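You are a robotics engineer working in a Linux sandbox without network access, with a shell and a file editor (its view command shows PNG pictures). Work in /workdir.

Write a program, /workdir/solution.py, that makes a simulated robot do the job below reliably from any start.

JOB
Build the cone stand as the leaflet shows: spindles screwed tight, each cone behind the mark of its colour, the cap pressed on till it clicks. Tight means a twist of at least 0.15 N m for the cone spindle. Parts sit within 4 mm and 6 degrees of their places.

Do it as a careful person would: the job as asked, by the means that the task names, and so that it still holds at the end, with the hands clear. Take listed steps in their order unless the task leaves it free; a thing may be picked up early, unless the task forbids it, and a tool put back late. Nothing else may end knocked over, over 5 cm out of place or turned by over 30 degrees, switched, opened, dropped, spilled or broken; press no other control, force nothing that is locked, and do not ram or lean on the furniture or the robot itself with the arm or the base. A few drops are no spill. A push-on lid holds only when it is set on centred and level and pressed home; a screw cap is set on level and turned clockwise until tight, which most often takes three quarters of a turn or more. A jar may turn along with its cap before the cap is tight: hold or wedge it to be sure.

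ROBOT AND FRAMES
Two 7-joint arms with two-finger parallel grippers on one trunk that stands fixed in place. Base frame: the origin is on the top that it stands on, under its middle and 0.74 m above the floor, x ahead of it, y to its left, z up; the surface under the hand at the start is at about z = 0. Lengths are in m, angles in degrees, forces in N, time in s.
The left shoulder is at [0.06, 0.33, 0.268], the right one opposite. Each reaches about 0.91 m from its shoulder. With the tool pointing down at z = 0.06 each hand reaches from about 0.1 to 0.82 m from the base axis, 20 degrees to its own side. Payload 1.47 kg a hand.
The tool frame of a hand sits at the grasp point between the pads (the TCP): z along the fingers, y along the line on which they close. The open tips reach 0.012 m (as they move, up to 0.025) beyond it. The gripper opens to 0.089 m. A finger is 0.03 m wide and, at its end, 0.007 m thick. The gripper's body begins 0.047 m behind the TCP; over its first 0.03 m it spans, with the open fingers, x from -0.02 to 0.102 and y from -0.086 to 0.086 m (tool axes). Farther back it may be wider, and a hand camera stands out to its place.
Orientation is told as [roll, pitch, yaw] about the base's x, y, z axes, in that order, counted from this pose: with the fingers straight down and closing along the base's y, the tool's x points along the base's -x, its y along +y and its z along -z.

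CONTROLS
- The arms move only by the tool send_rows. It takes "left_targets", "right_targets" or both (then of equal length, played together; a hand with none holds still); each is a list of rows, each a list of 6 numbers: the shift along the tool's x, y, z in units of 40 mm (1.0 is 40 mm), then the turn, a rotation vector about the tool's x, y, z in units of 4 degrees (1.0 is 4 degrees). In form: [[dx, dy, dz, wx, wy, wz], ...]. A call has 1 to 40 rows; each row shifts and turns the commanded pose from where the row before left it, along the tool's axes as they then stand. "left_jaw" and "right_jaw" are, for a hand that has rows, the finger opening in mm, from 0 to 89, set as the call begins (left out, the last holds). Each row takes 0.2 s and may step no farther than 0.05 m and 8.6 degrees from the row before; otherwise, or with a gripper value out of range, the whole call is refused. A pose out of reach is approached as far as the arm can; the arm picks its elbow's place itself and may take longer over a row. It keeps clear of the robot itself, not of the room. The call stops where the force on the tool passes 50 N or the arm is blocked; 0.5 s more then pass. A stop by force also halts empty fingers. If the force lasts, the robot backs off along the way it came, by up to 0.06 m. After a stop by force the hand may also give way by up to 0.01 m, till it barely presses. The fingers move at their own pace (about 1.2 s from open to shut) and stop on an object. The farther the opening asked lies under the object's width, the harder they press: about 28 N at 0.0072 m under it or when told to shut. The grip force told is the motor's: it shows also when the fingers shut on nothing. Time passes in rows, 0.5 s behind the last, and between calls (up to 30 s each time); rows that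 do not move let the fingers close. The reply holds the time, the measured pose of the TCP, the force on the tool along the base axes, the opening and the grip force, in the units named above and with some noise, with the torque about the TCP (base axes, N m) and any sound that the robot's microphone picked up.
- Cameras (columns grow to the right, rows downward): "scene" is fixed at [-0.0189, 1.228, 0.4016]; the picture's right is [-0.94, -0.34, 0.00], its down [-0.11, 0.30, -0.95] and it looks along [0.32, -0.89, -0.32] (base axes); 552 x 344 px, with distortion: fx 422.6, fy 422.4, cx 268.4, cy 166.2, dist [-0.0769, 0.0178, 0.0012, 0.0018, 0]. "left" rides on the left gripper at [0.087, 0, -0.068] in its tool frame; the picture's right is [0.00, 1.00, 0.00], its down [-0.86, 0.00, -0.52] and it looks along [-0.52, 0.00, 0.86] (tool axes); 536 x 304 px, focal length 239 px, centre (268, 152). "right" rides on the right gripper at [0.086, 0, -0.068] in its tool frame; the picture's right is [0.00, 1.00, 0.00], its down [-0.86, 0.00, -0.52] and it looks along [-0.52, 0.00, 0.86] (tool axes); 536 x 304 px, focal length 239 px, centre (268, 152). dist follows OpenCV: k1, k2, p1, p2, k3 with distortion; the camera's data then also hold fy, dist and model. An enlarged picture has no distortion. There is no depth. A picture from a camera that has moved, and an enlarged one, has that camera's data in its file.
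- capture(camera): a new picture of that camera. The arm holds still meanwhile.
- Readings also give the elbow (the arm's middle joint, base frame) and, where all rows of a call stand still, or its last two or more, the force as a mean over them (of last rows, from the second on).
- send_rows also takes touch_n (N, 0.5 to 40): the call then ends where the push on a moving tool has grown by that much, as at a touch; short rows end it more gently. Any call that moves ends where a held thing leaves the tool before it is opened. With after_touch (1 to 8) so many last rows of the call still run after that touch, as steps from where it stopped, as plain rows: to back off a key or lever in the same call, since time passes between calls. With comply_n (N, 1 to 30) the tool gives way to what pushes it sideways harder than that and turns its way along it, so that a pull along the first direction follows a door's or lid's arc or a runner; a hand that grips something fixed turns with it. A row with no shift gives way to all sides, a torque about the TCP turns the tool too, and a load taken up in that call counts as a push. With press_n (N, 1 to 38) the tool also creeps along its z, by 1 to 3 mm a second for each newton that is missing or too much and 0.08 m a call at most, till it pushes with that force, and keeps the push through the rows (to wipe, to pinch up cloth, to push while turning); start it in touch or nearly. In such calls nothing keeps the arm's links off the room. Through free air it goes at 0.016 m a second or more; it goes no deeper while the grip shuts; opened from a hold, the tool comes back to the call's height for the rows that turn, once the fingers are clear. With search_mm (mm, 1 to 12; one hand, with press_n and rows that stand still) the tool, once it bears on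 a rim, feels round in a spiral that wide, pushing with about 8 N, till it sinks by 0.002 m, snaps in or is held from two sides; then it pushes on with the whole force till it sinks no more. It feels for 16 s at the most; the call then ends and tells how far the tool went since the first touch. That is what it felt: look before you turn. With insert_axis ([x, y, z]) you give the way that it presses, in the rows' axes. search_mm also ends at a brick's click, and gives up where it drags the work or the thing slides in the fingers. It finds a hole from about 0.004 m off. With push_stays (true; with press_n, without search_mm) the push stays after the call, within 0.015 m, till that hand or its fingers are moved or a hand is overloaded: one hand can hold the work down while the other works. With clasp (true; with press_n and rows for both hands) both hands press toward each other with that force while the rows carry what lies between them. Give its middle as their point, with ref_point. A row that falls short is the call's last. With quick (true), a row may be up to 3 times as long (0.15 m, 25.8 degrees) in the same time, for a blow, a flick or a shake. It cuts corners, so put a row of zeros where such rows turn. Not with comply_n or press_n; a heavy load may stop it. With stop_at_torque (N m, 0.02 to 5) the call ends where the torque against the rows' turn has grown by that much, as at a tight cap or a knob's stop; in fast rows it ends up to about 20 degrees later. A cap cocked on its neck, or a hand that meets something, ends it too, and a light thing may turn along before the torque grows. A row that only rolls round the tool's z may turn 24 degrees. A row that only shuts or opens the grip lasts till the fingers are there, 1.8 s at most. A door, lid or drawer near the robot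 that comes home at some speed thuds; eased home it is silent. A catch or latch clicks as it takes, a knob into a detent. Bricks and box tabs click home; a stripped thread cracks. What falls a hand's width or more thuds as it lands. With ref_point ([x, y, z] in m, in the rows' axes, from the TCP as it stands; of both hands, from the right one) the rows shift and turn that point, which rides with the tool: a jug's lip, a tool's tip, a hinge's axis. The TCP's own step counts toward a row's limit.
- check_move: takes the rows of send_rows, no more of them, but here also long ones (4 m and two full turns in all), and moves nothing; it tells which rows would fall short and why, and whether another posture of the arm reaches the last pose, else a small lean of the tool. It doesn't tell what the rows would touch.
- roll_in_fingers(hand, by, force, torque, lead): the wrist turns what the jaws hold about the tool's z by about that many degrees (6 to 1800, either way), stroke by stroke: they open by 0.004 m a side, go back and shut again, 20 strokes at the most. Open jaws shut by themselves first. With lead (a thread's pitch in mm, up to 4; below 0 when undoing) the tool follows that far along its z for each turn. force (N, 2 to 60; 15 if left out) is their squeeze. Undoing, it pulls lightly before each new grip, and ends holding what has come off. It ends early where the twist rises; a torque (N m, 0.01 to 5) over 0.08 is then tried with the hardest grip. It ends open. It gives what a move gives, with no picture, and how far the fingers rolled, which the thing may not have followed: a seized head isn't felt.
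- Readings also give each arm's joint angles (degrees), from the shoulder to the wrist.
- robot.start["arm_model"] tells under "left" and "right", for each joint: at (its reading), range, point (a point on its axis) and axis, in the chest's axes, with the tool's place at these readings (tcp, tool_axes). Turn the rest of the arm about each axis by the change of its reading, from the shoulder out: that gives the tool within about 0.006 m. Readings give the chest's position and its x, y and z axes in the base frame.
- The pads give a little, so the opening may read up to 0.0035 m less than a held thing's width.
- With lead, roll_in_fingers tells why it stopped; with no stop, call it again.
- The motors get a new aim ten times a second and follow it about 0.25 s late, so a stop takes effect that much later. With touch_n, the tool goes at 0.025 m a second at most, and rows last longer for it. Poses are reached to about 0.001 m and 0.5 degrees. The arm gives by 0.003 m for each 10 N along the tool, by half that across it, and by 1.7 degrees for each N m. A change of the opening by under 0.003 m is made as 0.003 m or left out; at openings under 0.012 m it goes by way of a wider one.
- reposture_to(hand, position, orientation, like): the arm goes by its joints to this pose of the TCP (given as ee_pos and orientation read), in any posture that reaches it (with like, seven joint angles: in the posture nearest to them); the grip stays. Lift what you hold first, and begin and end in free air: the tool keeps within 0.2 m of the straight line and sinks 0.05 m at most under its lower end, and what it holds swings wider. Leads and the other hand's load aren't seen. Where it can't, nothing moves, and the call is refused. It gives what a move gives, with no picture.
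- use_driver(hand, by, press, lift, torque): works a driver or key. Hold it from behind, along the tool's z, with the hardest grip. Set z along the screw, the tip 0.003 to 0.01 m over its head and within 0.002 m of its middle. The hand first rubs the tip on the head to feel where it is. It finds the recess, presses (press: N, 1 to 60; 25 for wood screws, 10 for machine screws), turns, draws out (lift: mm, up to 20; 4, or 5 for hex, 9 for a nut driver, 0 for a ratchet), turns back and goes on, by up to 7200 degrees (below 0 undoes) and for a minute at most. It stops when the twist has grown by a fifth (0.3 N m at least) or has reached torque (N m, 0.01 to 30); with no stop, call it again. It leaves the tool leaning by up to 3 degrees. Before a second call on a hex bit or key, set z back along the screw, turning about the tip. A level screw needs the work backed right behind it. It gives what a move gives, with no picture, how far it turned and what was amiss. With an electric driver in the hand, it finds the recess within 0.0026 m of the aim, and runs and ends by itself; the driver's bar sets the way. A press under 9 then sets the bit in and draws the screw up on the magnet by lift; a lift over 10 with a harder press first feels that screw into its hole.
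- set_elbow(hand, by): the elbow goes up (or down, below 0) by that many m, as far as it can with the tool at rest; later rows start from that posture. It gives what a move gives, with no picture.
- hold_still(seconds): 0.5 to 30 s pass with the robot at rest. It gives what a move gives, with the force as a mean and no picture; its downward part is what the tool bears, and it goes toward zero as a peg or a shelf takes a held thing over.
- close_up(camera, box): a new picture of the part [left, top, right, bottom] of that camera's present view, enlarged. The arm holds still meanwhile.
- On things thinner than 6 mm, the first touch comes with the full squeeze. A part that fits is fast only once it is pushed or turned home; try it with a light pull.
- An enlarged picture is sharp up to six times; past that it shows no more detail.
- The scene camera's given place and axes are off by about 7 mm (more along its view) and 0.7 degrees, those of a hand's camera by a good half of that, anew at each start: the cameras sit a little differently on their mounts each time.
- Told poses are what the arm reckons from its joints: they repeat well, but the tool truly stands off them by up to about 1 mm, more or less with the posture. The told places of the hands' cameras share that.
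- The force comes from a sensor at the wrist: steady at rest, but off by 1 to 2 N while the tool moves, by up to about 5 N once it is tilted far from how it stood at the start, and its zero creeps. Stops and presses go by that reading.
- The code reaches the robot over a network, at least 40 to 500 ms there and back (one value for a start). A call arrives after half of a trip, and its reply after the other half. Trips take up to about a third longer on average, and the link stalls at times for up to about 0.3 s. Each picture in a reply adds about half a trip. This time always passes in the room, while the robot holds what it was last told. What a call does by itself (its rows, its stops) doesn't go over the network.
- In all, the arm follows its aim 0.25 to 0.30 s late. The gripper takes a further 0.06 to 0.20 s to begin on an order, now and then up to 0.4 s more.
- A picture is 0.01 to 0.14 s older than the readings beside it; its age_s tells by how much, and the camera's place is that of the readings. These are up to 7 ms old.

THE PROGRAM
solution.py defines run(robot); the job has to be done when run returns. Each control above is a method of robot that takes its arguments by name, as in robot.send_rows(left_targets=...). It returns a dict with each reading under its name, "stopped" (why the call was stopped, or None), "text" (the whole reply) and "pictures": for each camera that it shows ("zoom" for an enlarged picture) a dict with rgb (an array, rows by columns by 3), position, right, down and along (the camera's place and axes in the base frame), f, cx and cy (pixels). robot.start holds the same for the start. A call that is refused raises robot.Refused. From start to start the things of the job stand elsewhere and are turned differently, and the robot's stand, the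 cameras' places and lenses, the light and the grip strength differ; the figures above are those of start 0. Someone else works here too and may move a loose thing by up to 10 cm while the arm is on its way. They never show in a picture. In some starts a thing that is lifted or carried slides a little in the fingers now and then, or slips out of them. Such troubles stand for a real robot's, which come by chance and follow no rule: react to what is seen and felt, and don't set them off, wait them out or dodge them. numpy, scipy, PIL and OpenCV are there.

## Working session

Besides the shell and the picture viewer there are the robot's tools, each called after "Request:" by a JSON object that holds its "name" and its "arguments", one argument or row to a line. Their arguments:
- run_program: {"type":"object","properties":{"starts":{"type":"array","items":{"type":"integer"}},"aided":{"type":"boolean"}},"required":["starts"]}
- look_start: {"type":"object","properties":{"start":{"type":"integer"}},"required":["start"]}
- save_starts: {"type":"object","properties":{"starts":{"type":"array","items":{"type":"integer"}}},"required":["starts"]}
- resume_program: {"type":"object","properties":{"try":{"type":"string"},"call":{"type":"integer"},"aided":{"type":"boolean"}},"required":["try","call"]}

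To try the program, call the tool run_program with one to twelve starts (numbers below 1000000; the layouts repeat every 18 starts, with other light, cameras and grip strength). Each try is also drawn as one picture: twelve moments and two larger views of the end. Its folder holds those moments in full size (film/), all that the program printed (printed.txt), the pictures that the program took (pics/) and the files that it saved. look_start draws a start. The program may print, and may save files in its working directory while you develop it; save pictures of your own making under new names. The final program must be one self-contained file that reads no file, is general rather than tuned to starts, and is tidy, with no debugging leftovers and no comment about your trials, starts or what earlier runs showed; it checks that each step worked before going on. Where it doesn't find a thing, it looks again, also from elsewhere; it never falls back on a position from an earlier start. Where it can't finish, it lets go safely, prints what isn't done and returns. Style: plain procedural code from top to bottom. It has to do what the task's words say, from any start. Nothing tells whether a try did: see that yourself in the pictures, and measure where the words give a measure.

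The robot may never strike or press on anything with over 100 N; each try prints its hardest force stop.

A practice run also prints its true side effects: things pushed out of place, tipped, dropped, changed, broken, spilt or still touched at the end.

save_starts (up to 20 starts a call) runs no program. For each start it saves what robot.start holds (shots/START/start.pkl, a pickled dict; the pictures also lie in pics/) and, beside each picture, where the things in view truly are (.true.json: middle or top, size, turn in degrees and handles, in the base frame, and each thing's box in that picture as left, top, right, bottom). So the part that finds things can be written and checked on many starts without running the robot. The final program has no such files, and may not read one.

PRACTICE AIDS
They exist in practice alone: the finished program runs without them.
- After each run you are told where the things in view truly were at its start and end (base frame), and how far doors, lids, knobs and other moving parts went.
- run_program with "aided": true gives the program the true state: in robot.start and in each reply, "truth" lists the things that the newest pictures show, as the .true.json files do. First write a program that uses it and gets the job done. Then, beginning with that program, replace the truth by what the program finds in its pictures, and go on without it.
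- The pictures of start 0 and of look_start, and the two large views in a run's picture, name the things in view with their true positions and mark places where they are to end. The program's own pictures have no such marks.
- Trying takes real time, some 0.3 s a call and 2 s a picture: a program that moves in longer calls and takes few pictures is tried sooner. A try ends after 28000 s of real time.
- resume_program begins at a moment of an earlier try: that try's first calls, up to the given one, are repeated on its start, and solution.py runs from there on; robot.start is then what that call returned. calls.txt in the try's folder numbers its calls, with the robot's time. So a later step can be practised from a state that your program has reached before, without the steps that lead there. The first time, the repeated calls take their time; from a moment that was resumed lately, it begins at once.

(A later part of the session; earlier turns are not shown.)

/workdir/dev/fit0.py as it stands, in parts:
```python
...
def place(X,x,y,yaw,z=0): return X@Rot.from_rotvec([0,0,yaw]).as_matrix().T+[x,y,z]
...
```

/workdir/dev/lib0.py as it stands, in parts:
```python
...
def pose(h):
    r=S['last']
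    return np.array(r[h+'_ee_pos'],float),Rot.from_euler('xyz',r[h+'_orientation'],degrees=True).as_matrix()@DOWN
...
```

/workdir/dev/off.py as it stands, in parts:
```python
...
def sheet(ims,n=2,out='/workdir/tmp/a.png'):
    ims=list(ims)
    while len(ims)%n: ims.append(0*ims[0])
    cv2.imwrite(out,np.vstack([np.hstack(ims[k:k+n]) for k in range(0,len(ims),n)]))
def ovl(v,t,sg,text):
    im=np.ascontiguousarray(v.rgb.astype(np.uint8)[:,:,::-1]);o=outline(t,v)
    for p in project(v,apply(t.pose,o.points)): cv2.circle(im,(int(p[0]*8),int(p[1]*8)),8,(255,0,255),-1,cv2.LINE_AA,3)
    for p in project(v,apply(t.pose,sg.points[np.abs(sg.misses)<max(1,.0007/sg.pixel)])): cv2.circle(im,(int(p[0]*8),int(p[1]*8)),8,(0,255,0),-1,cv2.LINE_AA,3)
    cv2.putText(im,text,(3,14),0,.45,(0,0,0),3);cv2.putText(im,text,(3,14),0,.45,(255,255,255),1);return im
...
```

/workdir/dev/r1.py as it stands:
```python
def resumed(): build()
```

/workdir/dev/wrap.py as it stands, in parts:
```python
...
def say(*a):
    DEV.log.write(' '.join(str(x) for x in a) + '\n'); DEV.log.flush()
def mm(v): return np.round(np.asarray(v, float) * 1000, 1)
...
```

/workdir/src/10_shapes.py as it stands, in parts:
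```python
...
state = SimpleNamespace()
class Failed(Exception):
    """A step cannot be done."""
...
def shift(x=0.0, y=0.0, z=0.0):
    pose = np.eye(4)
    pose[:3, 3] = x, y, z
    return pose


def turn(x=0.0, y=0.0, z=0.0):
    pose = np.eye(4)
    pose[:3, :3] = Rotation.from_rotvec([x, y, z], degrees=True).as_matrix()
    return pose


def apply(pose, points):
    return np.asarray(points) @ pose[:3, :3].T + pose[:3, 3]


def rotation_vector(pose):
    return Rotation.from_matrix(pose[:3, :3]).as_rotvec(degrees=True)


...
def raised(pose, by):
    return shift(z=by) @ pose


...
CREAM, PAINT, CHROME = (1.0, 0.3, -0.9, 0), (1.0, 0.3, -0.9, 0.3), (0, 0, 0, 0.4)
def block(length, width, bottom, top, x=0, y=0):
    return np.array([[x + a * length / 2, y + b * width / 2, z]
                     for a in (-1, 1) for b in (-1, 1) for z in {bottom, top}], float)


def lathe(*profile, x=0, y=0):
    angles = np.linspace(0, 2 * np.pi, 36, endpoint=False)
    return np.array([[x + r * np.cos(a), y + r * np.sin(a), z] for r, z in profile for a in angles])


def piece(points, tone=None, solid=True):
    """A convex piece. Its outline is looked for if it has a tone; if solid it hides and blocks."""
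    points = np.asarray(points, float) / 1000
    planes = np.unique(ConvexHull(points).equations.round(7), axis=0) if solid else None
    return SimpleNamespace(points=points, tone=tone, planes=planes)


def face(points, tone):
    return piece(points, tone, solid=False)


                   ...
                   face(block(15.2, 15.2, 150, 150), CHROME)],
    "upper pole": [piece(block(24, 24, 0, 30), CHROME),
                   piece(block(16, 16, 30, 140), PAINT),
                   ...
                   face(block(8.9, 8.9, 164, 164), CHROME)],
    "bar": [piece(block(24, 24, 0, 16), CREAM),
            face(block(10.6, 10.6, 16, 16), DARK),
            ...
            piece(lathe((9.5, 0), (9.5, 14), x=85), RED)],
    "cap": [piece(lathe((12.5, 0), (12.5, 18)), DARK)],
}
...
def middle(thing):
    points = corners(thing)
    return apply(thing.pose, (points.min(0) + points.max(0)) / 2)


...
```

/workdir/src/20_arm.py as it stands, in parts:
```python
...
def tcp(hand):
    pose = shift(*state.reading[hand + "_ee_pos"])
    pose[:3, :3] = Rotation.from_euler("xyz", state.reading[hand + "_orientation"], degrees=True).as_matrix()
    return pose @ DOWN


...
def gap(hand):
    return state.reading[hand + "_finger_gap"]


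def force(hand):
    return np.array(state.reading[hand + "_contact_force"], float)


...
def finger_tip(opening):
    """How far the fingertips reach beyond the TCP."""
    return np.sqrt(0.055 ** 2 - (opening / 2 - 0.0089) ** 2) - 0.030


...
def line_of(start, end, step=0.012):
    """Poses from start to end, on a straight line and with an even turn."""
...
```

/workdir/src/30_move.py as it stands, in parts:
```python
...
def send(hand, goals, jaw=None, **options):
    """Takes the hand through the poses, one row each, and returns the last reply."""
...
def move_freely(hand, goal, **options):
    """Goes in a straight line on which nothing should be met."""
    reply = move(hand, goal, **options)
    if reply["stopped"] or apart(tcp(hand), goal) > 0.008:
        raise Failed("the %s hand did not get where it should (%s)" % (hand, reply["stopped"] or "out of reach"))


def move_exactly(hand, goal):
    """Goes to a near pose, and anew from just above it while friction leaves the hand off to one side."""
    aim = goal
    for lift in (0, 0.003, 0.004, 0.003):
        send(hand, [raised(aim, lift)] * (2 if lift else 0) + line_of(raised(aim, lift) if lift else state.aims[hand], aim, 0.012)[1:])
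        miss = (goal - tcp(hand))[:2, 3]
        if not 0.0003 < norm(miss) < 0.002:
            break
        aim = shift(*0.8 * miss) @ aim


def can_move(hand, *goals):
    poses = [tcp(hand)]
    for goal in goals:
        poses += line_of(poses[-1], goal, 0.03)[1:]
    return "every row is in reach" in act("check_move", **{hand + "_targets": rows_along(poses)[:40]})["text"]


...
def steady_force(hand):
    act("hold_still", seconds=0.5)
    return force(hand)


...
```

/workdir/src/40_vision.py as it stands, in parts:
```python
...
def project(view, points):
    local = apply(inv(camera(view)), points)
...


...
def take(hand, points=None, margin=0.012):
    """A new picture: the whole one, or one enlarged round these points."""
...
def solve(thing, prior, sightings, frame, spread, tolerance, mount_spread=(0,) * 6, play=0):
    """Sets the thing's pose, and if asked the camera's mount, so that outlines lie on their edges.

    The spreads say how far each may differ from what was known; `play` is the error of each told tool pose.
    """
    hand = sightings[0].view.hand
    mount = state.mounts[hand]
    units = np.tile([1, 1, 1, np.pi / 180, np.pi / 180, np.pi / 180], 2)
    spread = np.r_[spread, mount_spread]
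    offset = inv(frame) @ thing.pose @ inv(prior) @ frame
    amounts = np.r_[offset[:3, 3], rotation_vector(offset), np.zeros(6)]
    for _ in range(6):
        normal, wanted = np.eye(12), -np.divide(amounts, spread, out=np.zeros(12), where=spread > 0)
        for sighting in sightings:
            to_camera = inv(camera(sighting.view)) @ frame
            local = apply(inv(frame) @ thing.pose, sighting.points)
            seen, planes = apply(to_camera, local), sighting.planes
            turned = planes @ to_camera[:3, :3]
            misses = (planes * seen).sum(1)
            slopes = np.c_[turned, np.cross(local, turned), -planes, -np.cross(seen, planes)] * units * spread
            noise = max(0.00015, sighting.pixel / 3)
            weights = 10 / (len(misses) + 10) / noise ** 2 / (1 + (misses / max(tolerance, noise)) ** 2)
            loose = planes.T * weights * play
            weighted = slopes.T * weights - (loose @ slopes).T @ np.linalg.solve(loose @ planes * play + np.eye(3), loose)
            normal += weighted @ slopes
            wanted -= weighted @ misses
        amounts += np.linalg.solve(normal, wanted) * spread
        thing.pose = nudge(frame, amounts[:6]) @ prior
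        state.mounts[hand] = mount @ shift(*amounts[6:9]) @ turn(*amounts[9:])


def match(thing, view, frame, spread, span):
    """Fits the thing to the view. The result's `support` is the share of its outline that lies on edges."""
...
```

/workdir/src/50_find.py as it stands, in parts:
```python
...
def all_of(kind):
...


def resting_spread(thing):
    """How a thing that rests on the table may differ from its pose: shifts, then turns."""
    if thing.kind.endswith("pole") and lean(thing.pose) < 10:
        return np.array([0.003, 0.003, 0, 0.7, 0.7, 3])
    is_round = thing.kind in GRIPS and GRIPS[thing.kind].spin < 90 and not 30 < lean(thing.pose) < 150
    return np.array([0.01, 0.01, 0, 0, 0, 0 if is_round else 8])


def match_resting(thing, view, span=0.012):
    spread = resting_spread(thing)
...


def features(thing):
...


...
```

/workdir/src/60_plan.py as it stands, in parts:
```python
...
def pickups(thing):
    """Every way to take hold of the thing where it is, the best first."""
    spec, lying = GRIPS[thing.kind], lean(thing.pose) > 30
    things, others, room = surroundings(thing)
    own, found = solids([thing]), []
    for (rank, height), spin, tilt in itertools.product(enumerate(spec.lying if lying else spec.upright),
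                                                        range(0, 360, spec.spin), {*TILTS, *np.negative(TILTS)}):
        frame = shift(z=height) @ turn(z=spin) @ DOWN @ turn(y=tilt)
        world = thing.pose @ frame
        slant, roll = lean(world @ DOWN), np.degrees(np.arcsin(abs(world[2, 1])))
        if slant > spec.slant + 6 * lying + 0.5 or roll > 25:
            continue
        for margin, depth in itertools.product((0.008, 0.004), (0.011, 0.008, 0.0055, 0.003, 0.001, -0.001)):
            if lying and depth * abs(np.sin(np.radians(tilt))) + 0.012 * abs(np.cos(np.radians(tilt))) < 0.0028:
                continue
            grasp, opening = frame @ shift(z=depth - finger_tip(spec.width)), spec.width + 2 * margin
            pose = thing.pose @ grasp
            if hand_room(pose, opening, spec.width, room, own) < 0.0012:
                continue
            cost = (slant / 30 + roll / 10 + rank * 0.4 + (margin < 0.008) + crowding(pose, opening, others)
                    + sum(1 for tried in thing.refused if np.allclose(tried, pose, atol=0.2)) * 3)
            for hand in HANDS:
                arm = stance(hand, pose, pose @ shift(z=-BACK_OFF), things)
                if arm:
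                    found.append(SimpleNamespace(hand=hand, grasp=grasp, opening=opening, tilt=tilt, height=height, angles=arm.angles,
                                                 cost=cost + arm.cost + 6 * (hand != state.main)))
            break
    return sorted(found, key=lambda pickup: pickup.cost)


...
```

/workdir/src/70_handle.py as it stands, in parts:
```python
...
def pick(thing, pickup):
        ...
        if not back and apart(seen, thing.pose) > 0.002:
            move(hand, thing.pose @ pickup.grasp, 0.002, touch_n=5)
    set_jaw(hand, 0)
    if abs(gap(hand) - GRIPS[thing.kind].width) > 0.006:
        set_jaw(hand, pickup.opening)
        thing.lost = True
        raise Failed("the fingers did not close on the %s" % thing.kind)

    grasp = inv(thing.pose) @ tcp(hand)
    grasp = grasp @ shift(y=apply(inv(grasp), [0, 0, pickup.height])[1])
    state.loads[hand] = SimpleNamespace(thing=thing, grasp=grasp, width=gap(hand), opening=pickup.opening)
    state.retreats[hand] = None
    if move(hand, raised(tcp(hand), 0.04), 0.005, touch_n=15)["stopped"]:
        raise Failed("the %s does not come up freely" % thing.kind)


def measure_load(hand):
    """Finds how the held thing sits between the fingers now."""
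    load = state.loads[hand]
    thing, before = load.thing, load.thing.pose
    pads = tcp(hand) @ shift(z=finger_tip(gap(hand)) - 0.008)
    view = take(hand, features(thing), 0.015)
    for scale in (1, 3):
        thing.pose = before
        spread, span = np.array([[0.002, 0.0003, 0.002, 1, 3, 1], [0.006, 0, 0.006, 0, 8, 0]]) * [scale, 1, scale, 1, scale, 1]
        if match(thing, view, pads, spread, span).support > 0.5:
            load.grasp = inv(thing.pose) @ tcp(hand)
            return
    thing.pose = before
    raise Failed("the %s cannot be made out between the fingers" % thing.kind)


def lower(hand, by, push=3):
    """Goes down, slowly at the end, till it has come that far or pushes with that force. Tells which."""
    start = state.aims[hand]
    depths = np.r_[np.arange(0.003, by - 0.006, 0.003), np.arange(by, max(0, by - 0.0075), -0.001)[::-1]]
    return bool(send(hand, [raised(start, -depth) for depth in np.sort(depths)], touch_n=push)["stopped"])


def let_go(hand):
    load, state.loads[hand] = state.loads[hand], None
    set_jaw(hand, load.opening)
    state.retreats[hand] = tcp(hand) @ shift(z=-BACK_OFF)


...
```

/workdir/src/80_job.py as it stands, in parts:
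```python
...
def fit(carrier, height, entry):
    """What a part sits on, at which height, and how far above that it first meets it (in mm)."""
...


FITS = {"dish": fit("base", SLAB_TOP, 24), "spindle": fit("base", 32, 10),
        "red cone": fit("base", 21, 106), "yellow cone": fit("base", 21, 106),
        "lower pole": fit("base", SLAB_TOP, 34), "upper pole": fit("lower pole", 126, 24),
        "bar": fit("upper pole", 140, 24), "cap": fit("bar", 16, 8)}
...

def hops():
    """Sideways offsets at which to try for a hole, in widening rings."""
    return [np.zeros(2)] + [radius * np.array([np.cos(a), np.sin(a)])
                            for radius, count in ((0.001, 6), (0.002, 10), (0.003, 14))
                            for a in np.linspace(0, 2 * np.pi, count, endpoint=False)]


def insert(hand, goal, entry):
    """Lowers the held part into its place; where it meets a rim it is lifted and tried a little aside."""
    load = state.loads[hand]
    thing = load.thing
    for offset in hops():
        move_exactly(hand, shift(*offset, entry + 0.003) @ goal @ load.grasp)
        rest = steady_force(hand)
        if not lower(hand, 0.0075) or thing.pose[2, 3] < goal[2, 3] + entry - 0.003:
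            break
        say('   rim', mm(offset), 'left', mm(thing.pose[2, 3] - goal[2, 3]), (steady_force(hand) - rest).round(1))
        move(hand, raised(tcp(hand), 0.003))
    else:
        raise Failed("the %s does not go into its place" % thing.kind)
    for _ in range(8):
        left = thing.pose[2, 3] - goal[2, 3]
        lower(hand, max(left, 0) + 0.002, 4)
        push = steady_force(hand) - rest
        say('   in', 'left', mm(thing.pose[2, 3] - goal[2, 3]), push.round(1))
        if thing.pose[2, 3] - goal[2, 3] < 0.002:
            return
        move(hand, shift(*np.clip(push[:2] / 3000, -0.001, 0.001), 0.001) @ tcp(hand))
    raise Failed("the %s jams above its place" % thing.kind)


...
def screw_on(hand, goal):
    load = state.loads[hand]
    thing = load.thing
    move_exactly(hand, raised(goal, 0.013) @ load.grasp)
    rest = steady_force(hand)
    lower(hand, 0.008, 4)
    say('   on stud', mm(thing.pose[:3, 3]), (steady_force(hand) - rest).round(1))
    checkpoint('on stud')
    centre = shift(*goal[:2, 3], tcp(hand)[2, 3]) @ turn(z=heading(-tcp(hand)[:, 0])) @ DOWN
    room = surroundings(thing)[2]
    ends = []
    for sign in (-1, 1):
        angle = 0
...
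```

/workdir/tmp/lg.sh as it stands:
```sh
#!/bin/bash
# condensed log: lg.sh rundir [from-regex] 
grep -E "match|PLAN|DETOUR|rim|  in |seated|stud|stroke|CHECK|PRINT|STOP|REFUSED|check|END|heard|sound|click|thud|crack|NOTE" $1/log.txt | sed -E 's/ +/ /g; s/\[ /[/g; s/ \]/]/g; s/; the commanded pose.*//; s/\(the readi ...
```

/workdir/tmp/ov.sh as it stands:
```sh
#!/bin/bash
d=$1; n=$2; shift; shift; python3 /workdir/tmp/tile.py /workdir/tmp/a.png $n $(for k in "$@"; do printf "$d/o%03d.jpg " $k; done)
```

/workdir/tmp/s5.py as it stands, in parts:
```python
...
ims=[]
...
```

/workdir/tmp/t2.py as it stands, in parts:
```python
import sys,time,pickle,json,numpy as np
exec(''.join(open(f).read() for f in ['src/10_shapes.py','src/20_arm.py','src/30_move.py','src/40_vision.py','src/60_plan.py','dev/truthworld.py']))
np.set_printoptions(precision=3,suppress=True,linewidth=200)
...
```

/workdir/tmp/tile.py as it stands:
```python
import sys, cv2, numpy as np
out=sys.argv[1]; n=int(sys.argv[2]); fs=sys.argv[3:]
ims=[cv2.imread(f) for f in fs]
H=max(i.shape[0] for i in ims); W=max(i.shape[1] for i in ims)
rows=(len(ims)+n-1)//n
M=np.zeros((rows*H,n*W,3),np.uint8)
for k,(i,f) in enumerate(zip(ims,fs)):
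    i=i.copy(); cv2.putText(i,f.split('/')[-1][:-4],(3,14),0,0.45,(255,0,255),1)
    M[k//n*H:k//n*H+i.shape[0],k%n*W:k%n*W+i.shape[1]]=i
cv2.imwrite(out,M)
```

```bash
cd /workdir && python3 - <<'E'
s=open('src/40_vision.py').read()
s=s.replace('''            loose = planes.T * weights * play
            weighted = slopes.T * weights - (loose @ slopes).T @ np.linalg.solve(loose @ planes * play + np.eye(3), loose)
''','''            shared = np.c_[planes * play, np.full(len(planes), noise)]
            loose = shared.T * weights
            weighted = slopes.T * weights - (loose @ slopes).T @ np.linalg.solve(loose @ shared + np.eye(4), loose)
''')
s=s.replace('''`play` is the error of each told tool pose.
''','''`play` is the error of each told tool pose.
    Blur may make all outlines of a picture a little too wide or too narrow; that is allowed for too.
''')
open('src/40_vision.py','w').write(s)

s=open('src/30_move.py').read()
a=s.index('def move_exactly'); b=s.index('def can_move')
s=s[:a]+s[b:]
open('src/30_move.py','w').write(s)

s=open('src/70_handle.py').read()
s=s.replace('''    grasp = inv(thing.pose) @ tcp(hand)
    grasp = grasp @ shift(y=apply(inv(grasp), [0, 0, pickup.height])[1])
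''','''    # The pads centre the thing and square it up, all but its pitch between them.
    pads = shift(z=finger_tip(gap(hand)) - 0.008)
    off = inv(thing.pose @ pickup.grasp @ pads) @ tcp(hand) @ pads
    grasp = pickup.grasp @ pads @ shift(off[0, 3], 0, off[2, 3]) @ turn(y=rotation_vector(off)[1]) @ inv(pads)
''')
a=s.index('    view = take(hand, features(thing), 0.015)'); b=s.index('def lower(')
s=s[:a]+'''    view, best = take(hand, features(thing), 0.015), None
    for spread, span in (([0.0007, 0.0002, 0.0004, 0.2, 0.6, 0.2], [0.001, 0, 0, 0, 0, 0]),
                         ([0.003, 0.0003, 0.003, 0.7, 4, 0.5], [0.006, 0, 0.006, 0, 6, 0]),
                         ([0.008, 0.0005, 0.010, 1.5, 12, 1], [0.012, 0, 0.018, 0, 20, 0])):
        thing.pose = before
        sighting = match(thing, view, pads, spread, span)
        if not best or sighting.support > best.support + 0.07:
            best = sighting
        if best.support > 0.9:
            break
    if best.support < 0.45:
        thing.pose = before
        raise Failed("the %s cannot be made out between the fingers" % thing.kind)
    thing.pose, load.grasp = best.pose, inv(best.pose) @ tcp(hand)


'''+s[b:]
open('src/70_handle.py','w').write(s)
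s=open('src/60_plan.py').read()
s=s.replace(" height=height,","")
open('src/60_plan.py','w').write(s)

s=open('src/80_job.py').read()
a=s.index('def hops'); b=s.index('    for _ in range(8):')
s=s[:a]+'''def find_hole(hand, goal, entry):
    """Sets the held part over its place. Where it meets a rim it is lifted and tried at the next likeliest spot."""
    load = state.loads[hand]
    thing = load.thing
    spots = np.mgrid[-0.005:0.005:41j, -0.005:0.005:41j].reshape(2, -1).T
    sight = (middle(thing) - (tcp(hand) @ state.mounts[hand])[:3, 3])[:2]
    along = spots @ sight / norm(sight)
    chance = np.exp(-0.5 * ((spots ** 2).sum(1) - 0.6 * along ** 2) / 0.001 ** 2)
    move_freely(hand, raised(goal, entry + 0.005) @ load.grasp, step=0.012)
    for _ in range(45):
        offset = spots[cv2.blur(chance.reshape(41, 41), (3, 3)).argmax()]
        height = max(thing.pose[2, 3] - goal[2, 3], entry - 0.001) + 0.002
        over = shift(*offset, height) @ goal @ load.grasp
        send(hand, [raised(state.aims[hand], 0.002), over, over])
        start = (thing.pose - goal)[:2, 3]
        if not lower(hand, height - entry + 0.006) or thing.pose[2, 3] < goal[2, 3] + entry - 0.004:
            return
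        say('   rim', mm(offset), mm(start), mm((thing.pose - goal)[:2, 3]), 'left', mm(thing.pose[2, 3] - goal[2, 3]), force(hand))
        chance *= 1 - 0.9 * np.exp(-(norm(spots - (thing.pose - goal)[:2, 3], axis=1) / 0.0007) ** 4)
    raise Failed("the %s does not go into its place" % thing.kind)


def insert(hand, goal, entry):
    thing = state.loads[hand].thing
    rest = steady_force(hand)
    find_hole(hand, goal, entry)
'''+s[b:]
s=s.replace('''    move_exactly(hand, raised(goal, 0.013) @ load.grasp)
''','''    move_freely(hand, raised(goal, 0.013) @ load.grasp, step=0.012)
''')
s=s.replace('fit("base", 21, 106)','fit("base", 20, 107)')
open('src/80_job.py','w').write(s)
s=open('src/70_handle.py').read()
a=s.index('    depths = np.r_'); b=s.index('def let_go')
s=s[:a]+'''    quick = max(0, by - 0.011)
    poses = line_of(start, raised(start, -quick), 0.003)[1:] + line_of(raised(start, -quick), raised(start, -by), 0.001)[1:]
    return bool(send(hand, poses, touch_n=push)["stopped"])


'''+s[b:]
open('src/70_handle.py','w').write(s)
E
RESUME=/workdir/runs/013_start0/c368.pkl dev/build.sh dev dev/r1.py
```

```text
1581 solution.py
```

Request:
{"name": "resume_program", "arguments": {
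  "try": "013_start0",
  "call": 368,
  "aided": true
}}

```text
start 0: the program ran to its end; ended at 746 s after 79 calls; force stops 0; side effects: none; picture: runs/014_start0/film.png
truly, at the start (base frame, m): cone dish middle [0.206, 0.694, 0.007], turned -67.0 degrees; thread cone middle [0.378, 0.373, 0.084], turned 3.0 degrees; cone dish middle [0.384, 0.706, 0.007], turned 2.0 degrees; thread cone middle [0.402, 0.495, 0.084], turned 12.0 degrees; lower pole middle [0.385, 0.275, 0.087], turned -90.0 degrees; upper pole middle [0.385, 0.185, 0.094], turned -90.0 degrees; thread guide bar middle [0.231, 0.037, 0.008], turned -13.0 degrees; cone spindle middle [0.326, 0.293, 0.048], turned 1.0 degrees; cone spindle middle [0.274, 0.195, 0.048], turned -2.0 degrees; pole cap middle [0.16, 0.202, 0.009], turned 53.0 degrees; leaflet middle [0.62, 0.361, 0.133], turned -89.0 degrees; cone stand base middle [0.225, 0.4, 0.026], turned -90.0 degrees; base foam middle [0.29, -0.145, 0.012], turned 0.0 degrees; latex layer middle [0.29, -0.233, 0.012], turned 0.0 degrees
truly, at the end (base frame, m): cone dish middle [0.224, 0.315, 0.025], turned -166.0 degrees; thread cone middle [0.226, 0.485, 0.105], turned 48.0 degrees; cone dish middle [0.224, 0.486, 0.025], turned 5.0 degrees; thread cone middle [0.224, 0.314, 0.105], turned -28.0 degrees; lower pole middle [0.225, 0.4, 0.093], turned -91.0 degrees; upper pole middle [0.225, 0.4, 0.222], turned -91.0 degrees; thread guide bar middle [0.225, 0.4, 0.288], turned 89.0 degrees; pole cap middle [0.16, 0.202, 0.009], turned 53.0 degrees; cone stand base middle [0.225, 0.4, 0.026], turned -90.0 degrees; base foam middle [0.29, -0.145, 0.012], turned 0.0 degrees; pocket spring middle [0.355,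 -0.492, 0.05], turned 140.0 degrees; pocket spring middle [0.355, -0.576, 0.05], turned -150.0 degrees; pocket spring middle [0.355, -0.408, 0.05], turned 0.0 degrees; latex layer middle [0.29, -0.233, 0.012], turned 0.0 degrees
cap: the cap is not where it was
cap: the cap is not where it was
cap: the cap is not where it was
cap: the cap is not where it was
Traceback (most recent call last):
  File "solution.py", line 1576, in run
    restore(robot); resumed()
                    ~~~~~~~^^
  File "solution.py", line 1509, in resumed
    def resumed(): build()
                   ~~~~~^^
  File "solution.py", line 1489, in build
    build_in(kind, side)
    ~~~~~~~~^^^^^^^^^^^^
  File "solution.py", line 1394, in build_in
    plan = plan_part(kind, side)
  File "solution.py", line 1380, in plan_part
    pick(thing, plan.pickup)
    ~~~~^^^^^^^^^^^^^^^^^^^^
  File "solution.py", line 1197, in pick
    look_at(hand, thing, 0.012)
    ~~~~~~~^^^^^^^^^^^^^^^^^^^^
  File "solution.py", line 1187, in look_at
    raise Failed("the %s is not where it was" % thing.kind)
<run_path>.Failed: the cap is not where it was
```

```bash
cd /workdir && W=170 tmp/lg.sh runs/014_start0; tmp/ov.sh runs/014_start0 3 3 4 6 7 9 10 11 12 13 14 15 16
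```

```text
PLAN upper pole 0 tilt 0 cost 0.3 [25. -23. -2. 139. -0. 63. 24.] [-22. -59. -0. 140. -0. 99. -22.]
 match o0 v1 upper pole sup 0.80 n 208 share 0.85 d [0.8 -0.4 0.] [0.3 -0.2 0.4] at [386.9 185. 12.]
 match o1 v2 upper pole sup 0.78 n 195 share 0.86 d [0.1 0.3 -0.] [0.2 0.1 0.6] at [387. 185.3 12.]
 match o2 v3 upper pole sup 0.87 n 158 share 0.66 d [-0.5 0.1 -0.] [-0.1 0.4 -0.9] at [386.6 185.3 12.]
 match o3 v4 upper pole sup 0.83 n 110 share 0.48 d [-0.3 0.2 0.] [0.2 -0.5 0.] at [223.4 399.3 212.9]
 match o4 v4 upper pole sup 0.82 n 110 share 0.48 d [-1.1 0.2 0.8] [0.3 -0.3 0.1] at [223.1 399.4 212.2]
 match o5 v4 upper pole sup 0.92 n 98 share 0.45 d [-5.4 0.4 4.4] [0.4 1.2 0.2] at [221.9 399.5 208.7]
 match o6 v5 lower pole sup 0.99 n 87 share 0.60 d [0. -0.1 0.] [0.1 -0. -1.1] at [225.2 399.8 18.]
CHECKPOINT 384 above upper pole real 1128
 in left -1.8 [-0.1 0. 0.1]
 seated upper pole [224.6 399.6 142.2] goal [225. 399.9 144.]
 match o7 v6 upper pole sup 0.77 n 210 share 0.91 d [-0. -0.3 -4.1] [0.4 -0.2 0.1] at [225.3 399.9 139.9]
CHECKPOINT 393 done upper pole real 1164
PLAN bar 0 tilt 0 cost 0.7 [59. -14. 1. 153. 0. 41. 46.] [-23. -56. -0. 133. -0. 103. 66.]
 match o8 v8 bar sup 0.83 n 151 share 0.87 d [0.2 0. 0.] [0. 0. 0.1] at [230.5 37. 0.]
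 match o9 v11 bar sup 0.67 n 133 share 0.58 d [-0.1 -0. 0.3] [-0. 0.3 -0.1] at [225.1 399.5 352.9]
 match o10 v11 bar sup 0.67 n 135 share 0.59 d [0. 0. 0.5] [-0. 1.9 -0.] at [225.1 400. 352.7]
 match o11 v11 bar sup 0.69 n 137 share 0.60 d [0.1 0. 0.5] [-0.1 2.3 -0.] at [225.2 400.2 352.8]
 match o12 v12 upper pole sup 0.00 n 0 share 0.00 d [-0. 0. -0.] [-0. 0. -0.] at [225. 399.9 144.]
CHECKPOINT 409 above bar real 1208
 in left -2.3 [0.2 0.2 0.6]
 seated bar [225. 399.8 281.7] goal [224.7 399.9 284.]
 match o13 v13 bar sup 0.74 n 131 share 0.76 d [-0.1 0.4 -3.4] [-0. -0.2 -0.1] at [225.2 400.1 280.7]
CHECKPOINT 418 done bar real 1244
PLAN cap 0 tilt -20 cost 2.2 [50. -28. 0. 162. 2. 65. 3.] [-46. -46. 0. 128. 15. 112. 46.]
 match o14 v15 cap sup 0.40 n 90 share 1.00 d [2.3 -0.1 0.] [0. 0. -0.] at [160.8 200.9 0.]
 match o15 v16 cap sup 0.38 n 90 share 1.00 d [0.3 -0.6 0.] [0. 0. -0.] at [161.1 200.3 0.]
PRINT cap: the cap is not where it was
PLAN cap 0 tilt -20 cost 2.2 [55. -27. -1. 162. -2. 65. -2.] [-46. -46. 0. 128. 15. 112. 46.]
 match o16 v19 cap sup 0.39 n 90 share 1.00 d [0.4 0. 0.] [0. 0. 0.] at [160.6 201. 0.]
PRINT cap: the cap is not where it was
PLAN cap 0 tilt -20 cost 2.1 [53. -27. -0. 162. -0. 65. -0.] [-46. -46. 0. 128. 15. 112. 46.]
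 match o17 v22 cap sup 0.38 n 90 share 1.00 d [0.1 0.1 0.] [0. 0. 0.] at [160.7 201.2 0.]
PRINT cap: the cap is not where it was
PLAN cap 0 tilt -20 cost 2.1 [52. -27. -0. 162. -0. 65. -0.] [-46. -46. 0. 128. 15. 112. 46.]
 match o18 v25 cap sup 0.38 n 90 share 1.00 d [0.1 -0.3 0.] [0. 0. 0.] at [160.4 200.9 0.]
PRINT cap: the cap is not where it was
END real 1324 calls 447 views 26
```

View /workdir/tmp/a.png

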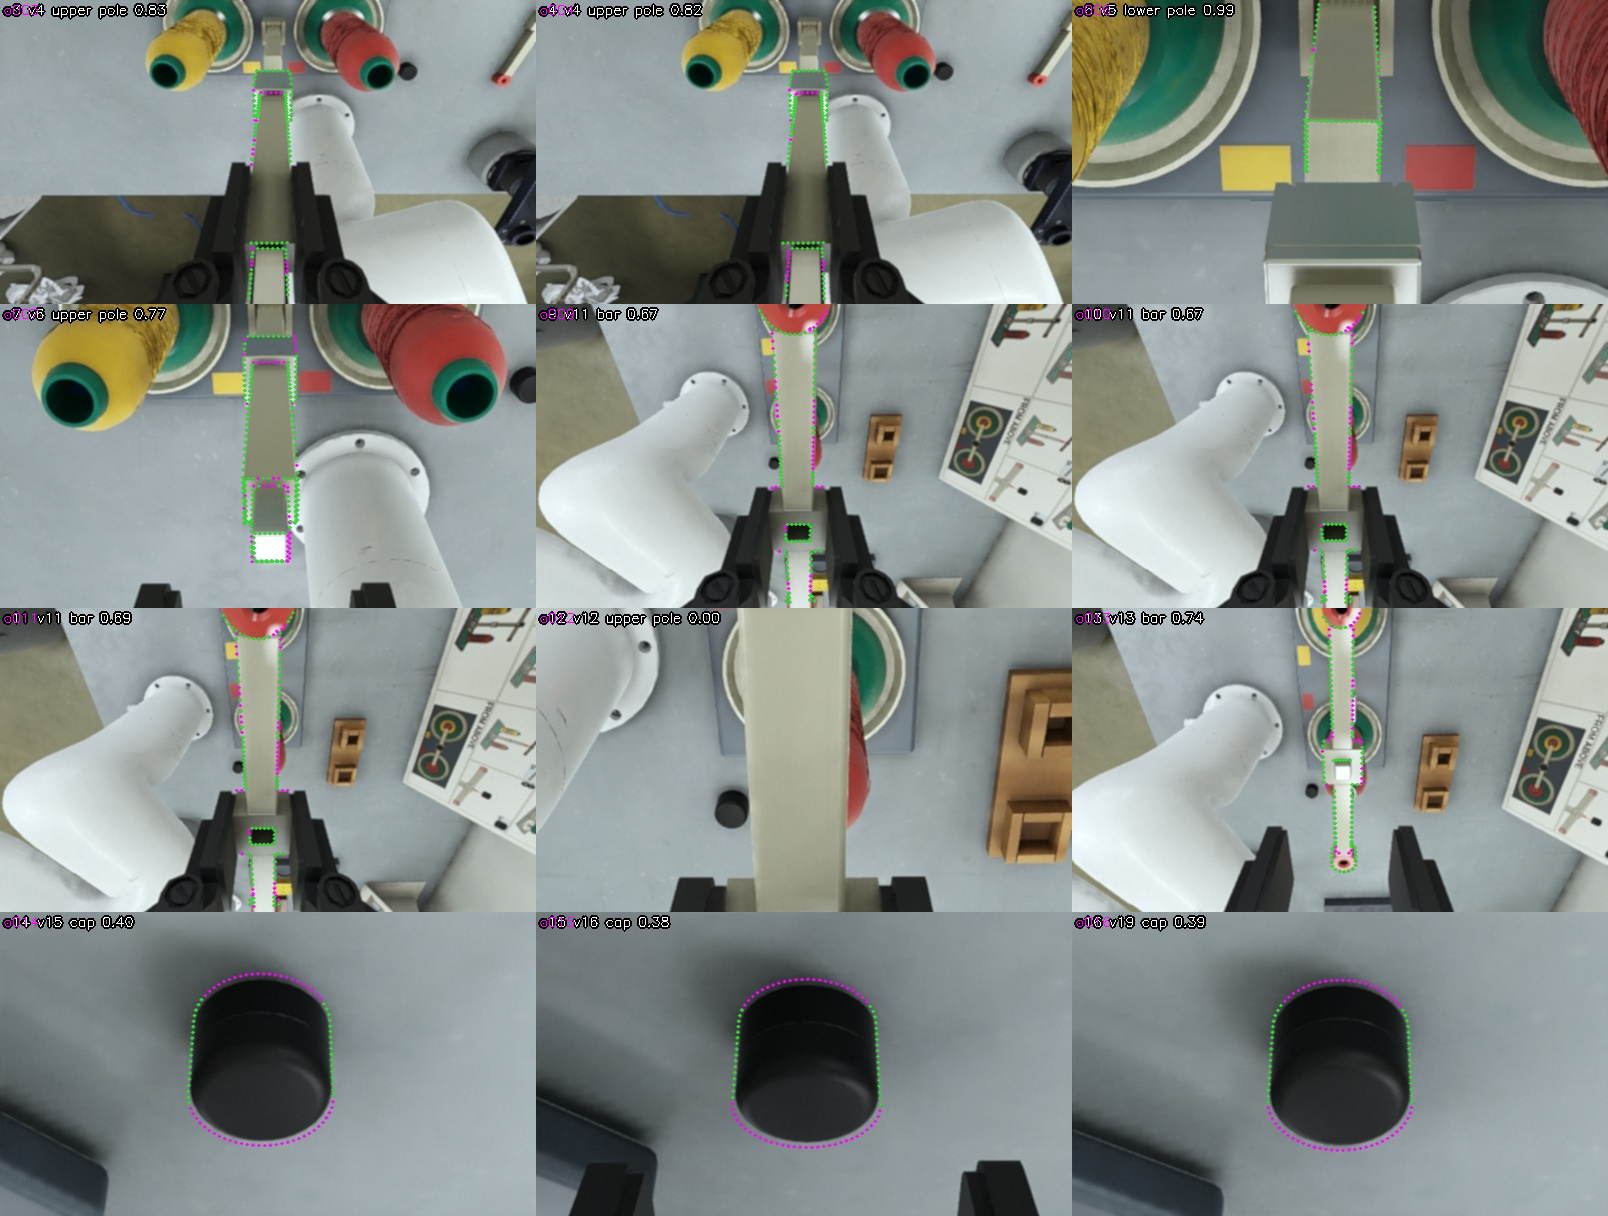

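```bash
cd /workdir && cat > tmp/s6.py <<'E'
exec(open('/workdir/dev/off.py').read())
def wire(v,pose,shapes,box,s=4):
    x0,y0,x1,y1=box
    im=cv2.resize(v.rgb[y0:y1,x0:x1,::-1].astype(np.uint8),None,fx=s,fy=s,interpolation=cv2.INTER_CUBIC)
    im=(255*(im/255.)**.7).astype(np.uint8)
    for pts,c in shapes:
        p=(project(v,apply(pose,np.array(pts)/1000))+.5-[x0,y0])*s-.5
        cv2.polylines(im,[cv2.convexHull((p*8).astype(np.int32))],True,c,1,cv2.LINE_AA,3)
    return cv2.resize(im,(600,600)) if im.shape[0]!=600 else im
R,G,B,Y=(0,0,255),(0,200,0),(255,0,0),(0,220,220)
ims=[]
v=load(14,4); t=all_of('upper pole')[0]; P=t.pose
sq=lambda w,z:block(w,w,z,z)
ims.append(wire(v,P,[(sq(24,0),R),(sq(24,30),G),(sq(16,30),B)],(240,55,315,130),8))
ims.append(wire(v,P,[(sq(16,140),R),(sq(10,140),G),(sq(10,164),B)],(230,229,305,304),8))
v=load(14,5); ims.append(wire(v,P,[(sq(24,0),R),(sq(24,30),G),(sq(16,30),B)],(170,104,370,304),3))
v=load(14,6); P=shift(.2252,.3999,.140)@turn(z=-91)
ims.append(wire(v,P,[(sq(24,0),R),(sq(24,30),G),(sq(16,30),B)],(220,20,320,120),6))
ims.append(wire(v,P,[(sq(16,140),R),(sq(10,140),G),(sq(10,164),B)],(220,165,320,265),6))
v=load(14,15); ims.append(wire(v,shift(.1605,.2012),[(lathe((12.5,0)),R),(lathe((12.5,8)),G),(lathe((12.5,15.5)),B),(lathe((10,18)),Y)],(160,50,360,250),3))
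sheet(ims,3)
E
python3 tmp/s6.py
```

```text
(no output)
```

View /workdir/tmp/a.png

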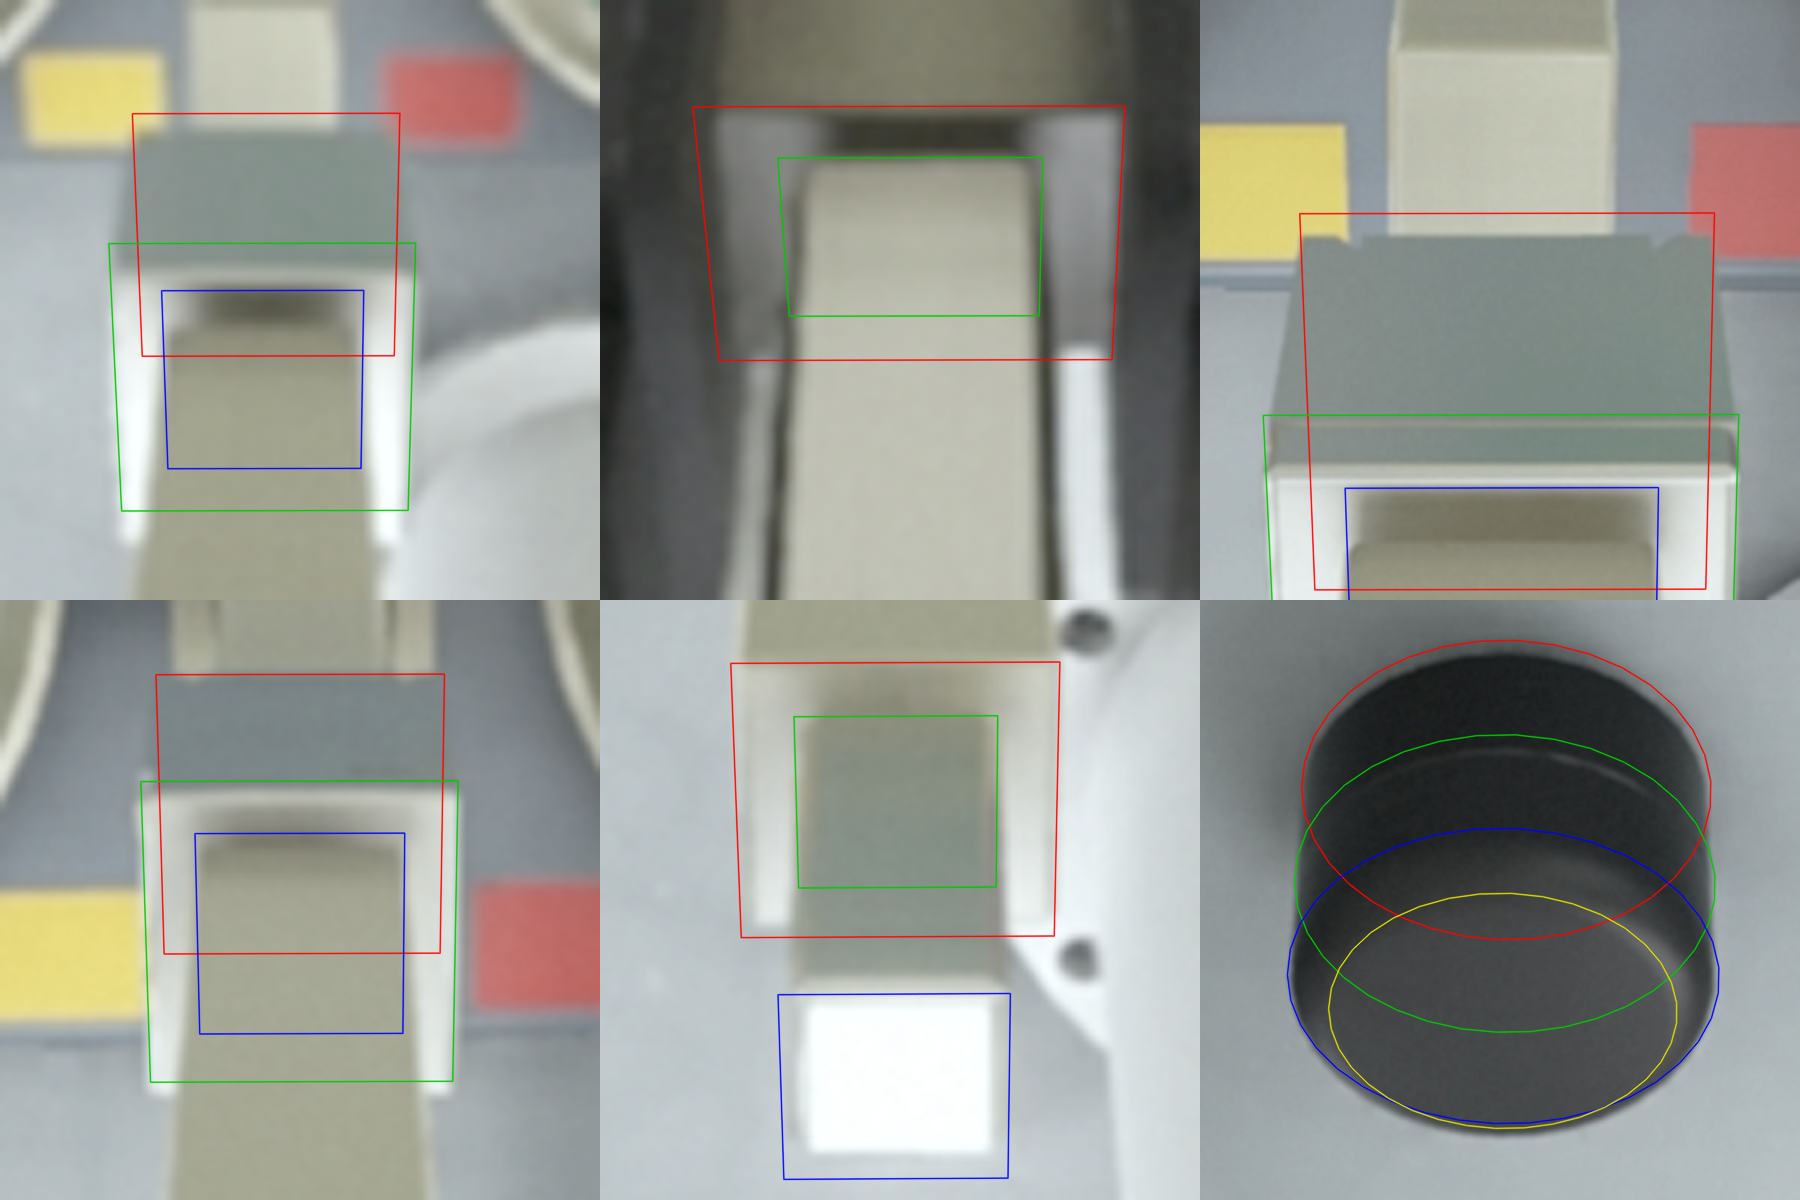

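```bash
cd /workdir && python3 - <<'E'
s=open('src/10_shapes.py').read()
a=s.index('    "upper pole": ['); b=s.index('    "bar": [')
s=s[:a]+'''    "upper pole": [piece(block(23.6, 23.6, 0, 32), CHROME),
                   piece(block(16, 16, 32, 140), PAINT),
                   face(block(15.2, 15.2, 140, 140), CHROME),
                   piece(block(9.4, 9.4, 140, 163.4), CHROME),
                   face(block(8.2, 8.2, 164, 164), CHROME)],
'''+s[b:]
s=s.replace("lathe((12.5, 0), (12.5, 18))","lathe((12.2, 0), (12.2, 16), (10.6, 18))")
open('src/10_shapes.py','w').write(s)
s=open('src/50_find.py').read()
s=s.replace("[0.003, 0.003, 0, 0.7, 0.7, 3]","[0.003, 0.003, 0, 0.3, 0.3, 3]")
open('src/50_find.py','w').write(s)
s=open('src/80_job.py').read()
s=s.replace('fit("lower pole", 126, 24)','fit("lower pole", 122, 28)')
open('src/80_job.py','w').write(s)
E
python3 tmp/s5.py "[(13,0),(13,14)]" "['upper pole']" 3 "[0]"; python3 tmp/s5.py "[14]" "['upper pole','cap','bar']" 30 "[0,2,3,7,8,13,14,15,16]"
cat > tmp/s7.py <<'E'
exec(open('/workdir/dev/off.py').read())
ims=[]
for n in (8,9,10):
    v=load(14,n); t=all_of('bar')[0]; s=match_resting(t,v,.004); ims.append(cv2.resize(ovl(v,t,s,f'{n} {s.support:.2f}'),None,fx=1.5,fy=1.5))
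v=load(14,13); t=all_of('bar')[0]; t.pose=shift(.2252,.4001,.280)@turn(z=89);t.lost=False; s=match_resting(t,v,.002); ims.append(cv2.resize(ovl(v,t,s,f'{n} {s.support:.2f}'),None,fx=1.5,fy=1.5))
sheet(ims,2)
E
python3 tmp/s7.py
```

```text
(13, 0) 70 upper pole rest 0.49 -> 0.86 [384.9 184.9  12. ] [385.5 184.9 152. ] 0.1
(13, 0) 71 upper pole rest 0.56 -> 0.84 [385.4 184.5  12. ] [385.9 184.2 152. ] 1.2
(13, 0) 72 upper pole rest 0.34 -> 0.86 [383.7 184.8  12. ] [383.7 184.7 152. ] 1.0
(13, 14) 69 upper pole rest 0.56 -> 0.90 [384.8 185.4  12. ] [385.6 185.5 152. ] 0.7
(13, 14) 70 upper pole rest 0.55 -> 0.82 [386.  185.1  12. ] [386.1 185.1 152. ] 1.0
(13, 14) 71 upper pole rest 0.31 -> 0.87 [386.3 185.2  12. ] [386.5 185.2 152. ] -0.7
14 1 upper pole rest 0.80 -> 0.90 [384.9 185.2  12. ] [385.6 185.  152. ] 0.8
14 2 upper pole rest 0.78 -> 0.80 [385.4 185.2  12. ] [385.9 184.7 152. ] 1.0
14 3 upper pole rest 0.87 -> 0.89 [386.8 185.3  12. ] [386.8 184.9 152. ] 0.0
14 4 upper pole hand 0.83 -> 0.90 [223.3 399.6 212.1] [224.2 398.7 352.1] -0.3
14 4 upper pole hand 0.82 -> 0.90 [223.3 399.6 212.1] [224.2 398.7 352.1] -0.3
14 4 upper pole hand 0.92 -> 0.90 [223.3 399.6 212.1] [224.2 398.7 352.1] -0.3
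14 6 upper pole rest 0.77 -> 0.00 [385.2 184.2  12. ] [385.2 184.2 152. ] 0.0
14 8 bar rest 0.83 -> 0.83 [230.5  37.    0. ] [230.5  37.  140. ] -13.1
14 11 bar hand 0.67 -> 0.67 [225.1 399.9 352.7] [224.9 396.1 492.7] -1.2
14 11 bar hand 0.67 -> 0.67 [225.1 399.9 352.7] [224.9 396.1 492.7] -1.2
14 11 bar hand 0.69 -> 0.67 [225.1 399.9 352.7] [224.9 396.1 492.7] -1.2
14 12 upper pole hand 0.00 -> 0.00 [225.  399.9 144. ] [224.7 399.9 284. ] -1.1
14 13 bar rest 0.74 -> 0.64 [225.3 402.1 284. ] [225.  402.1 424. ] -1.2
14 15 cap rest 0.40 -> 1.00 [160.2 201.6   0. ] [160.2 201.6 140. ] 43.8
14 16 cap rest 0.38 -> 1.00 [160.5 200.9   0. ] [160.5 200.9 140. ] 43.8
14 19 cap rest 0.39 -> 1.00 [160.2 201.6   0. ] [160.2 201.6 140. ] -6.5
14 22 cap rest 0.38 -> 1.00 [160.2 201.9   0. ] [160.2 201.9 140. ] 37.4
14 25 cap rest 0.38 -> 1.00 [160.  201.5   0. ] [160.  201.5 140. ] 37.6
```

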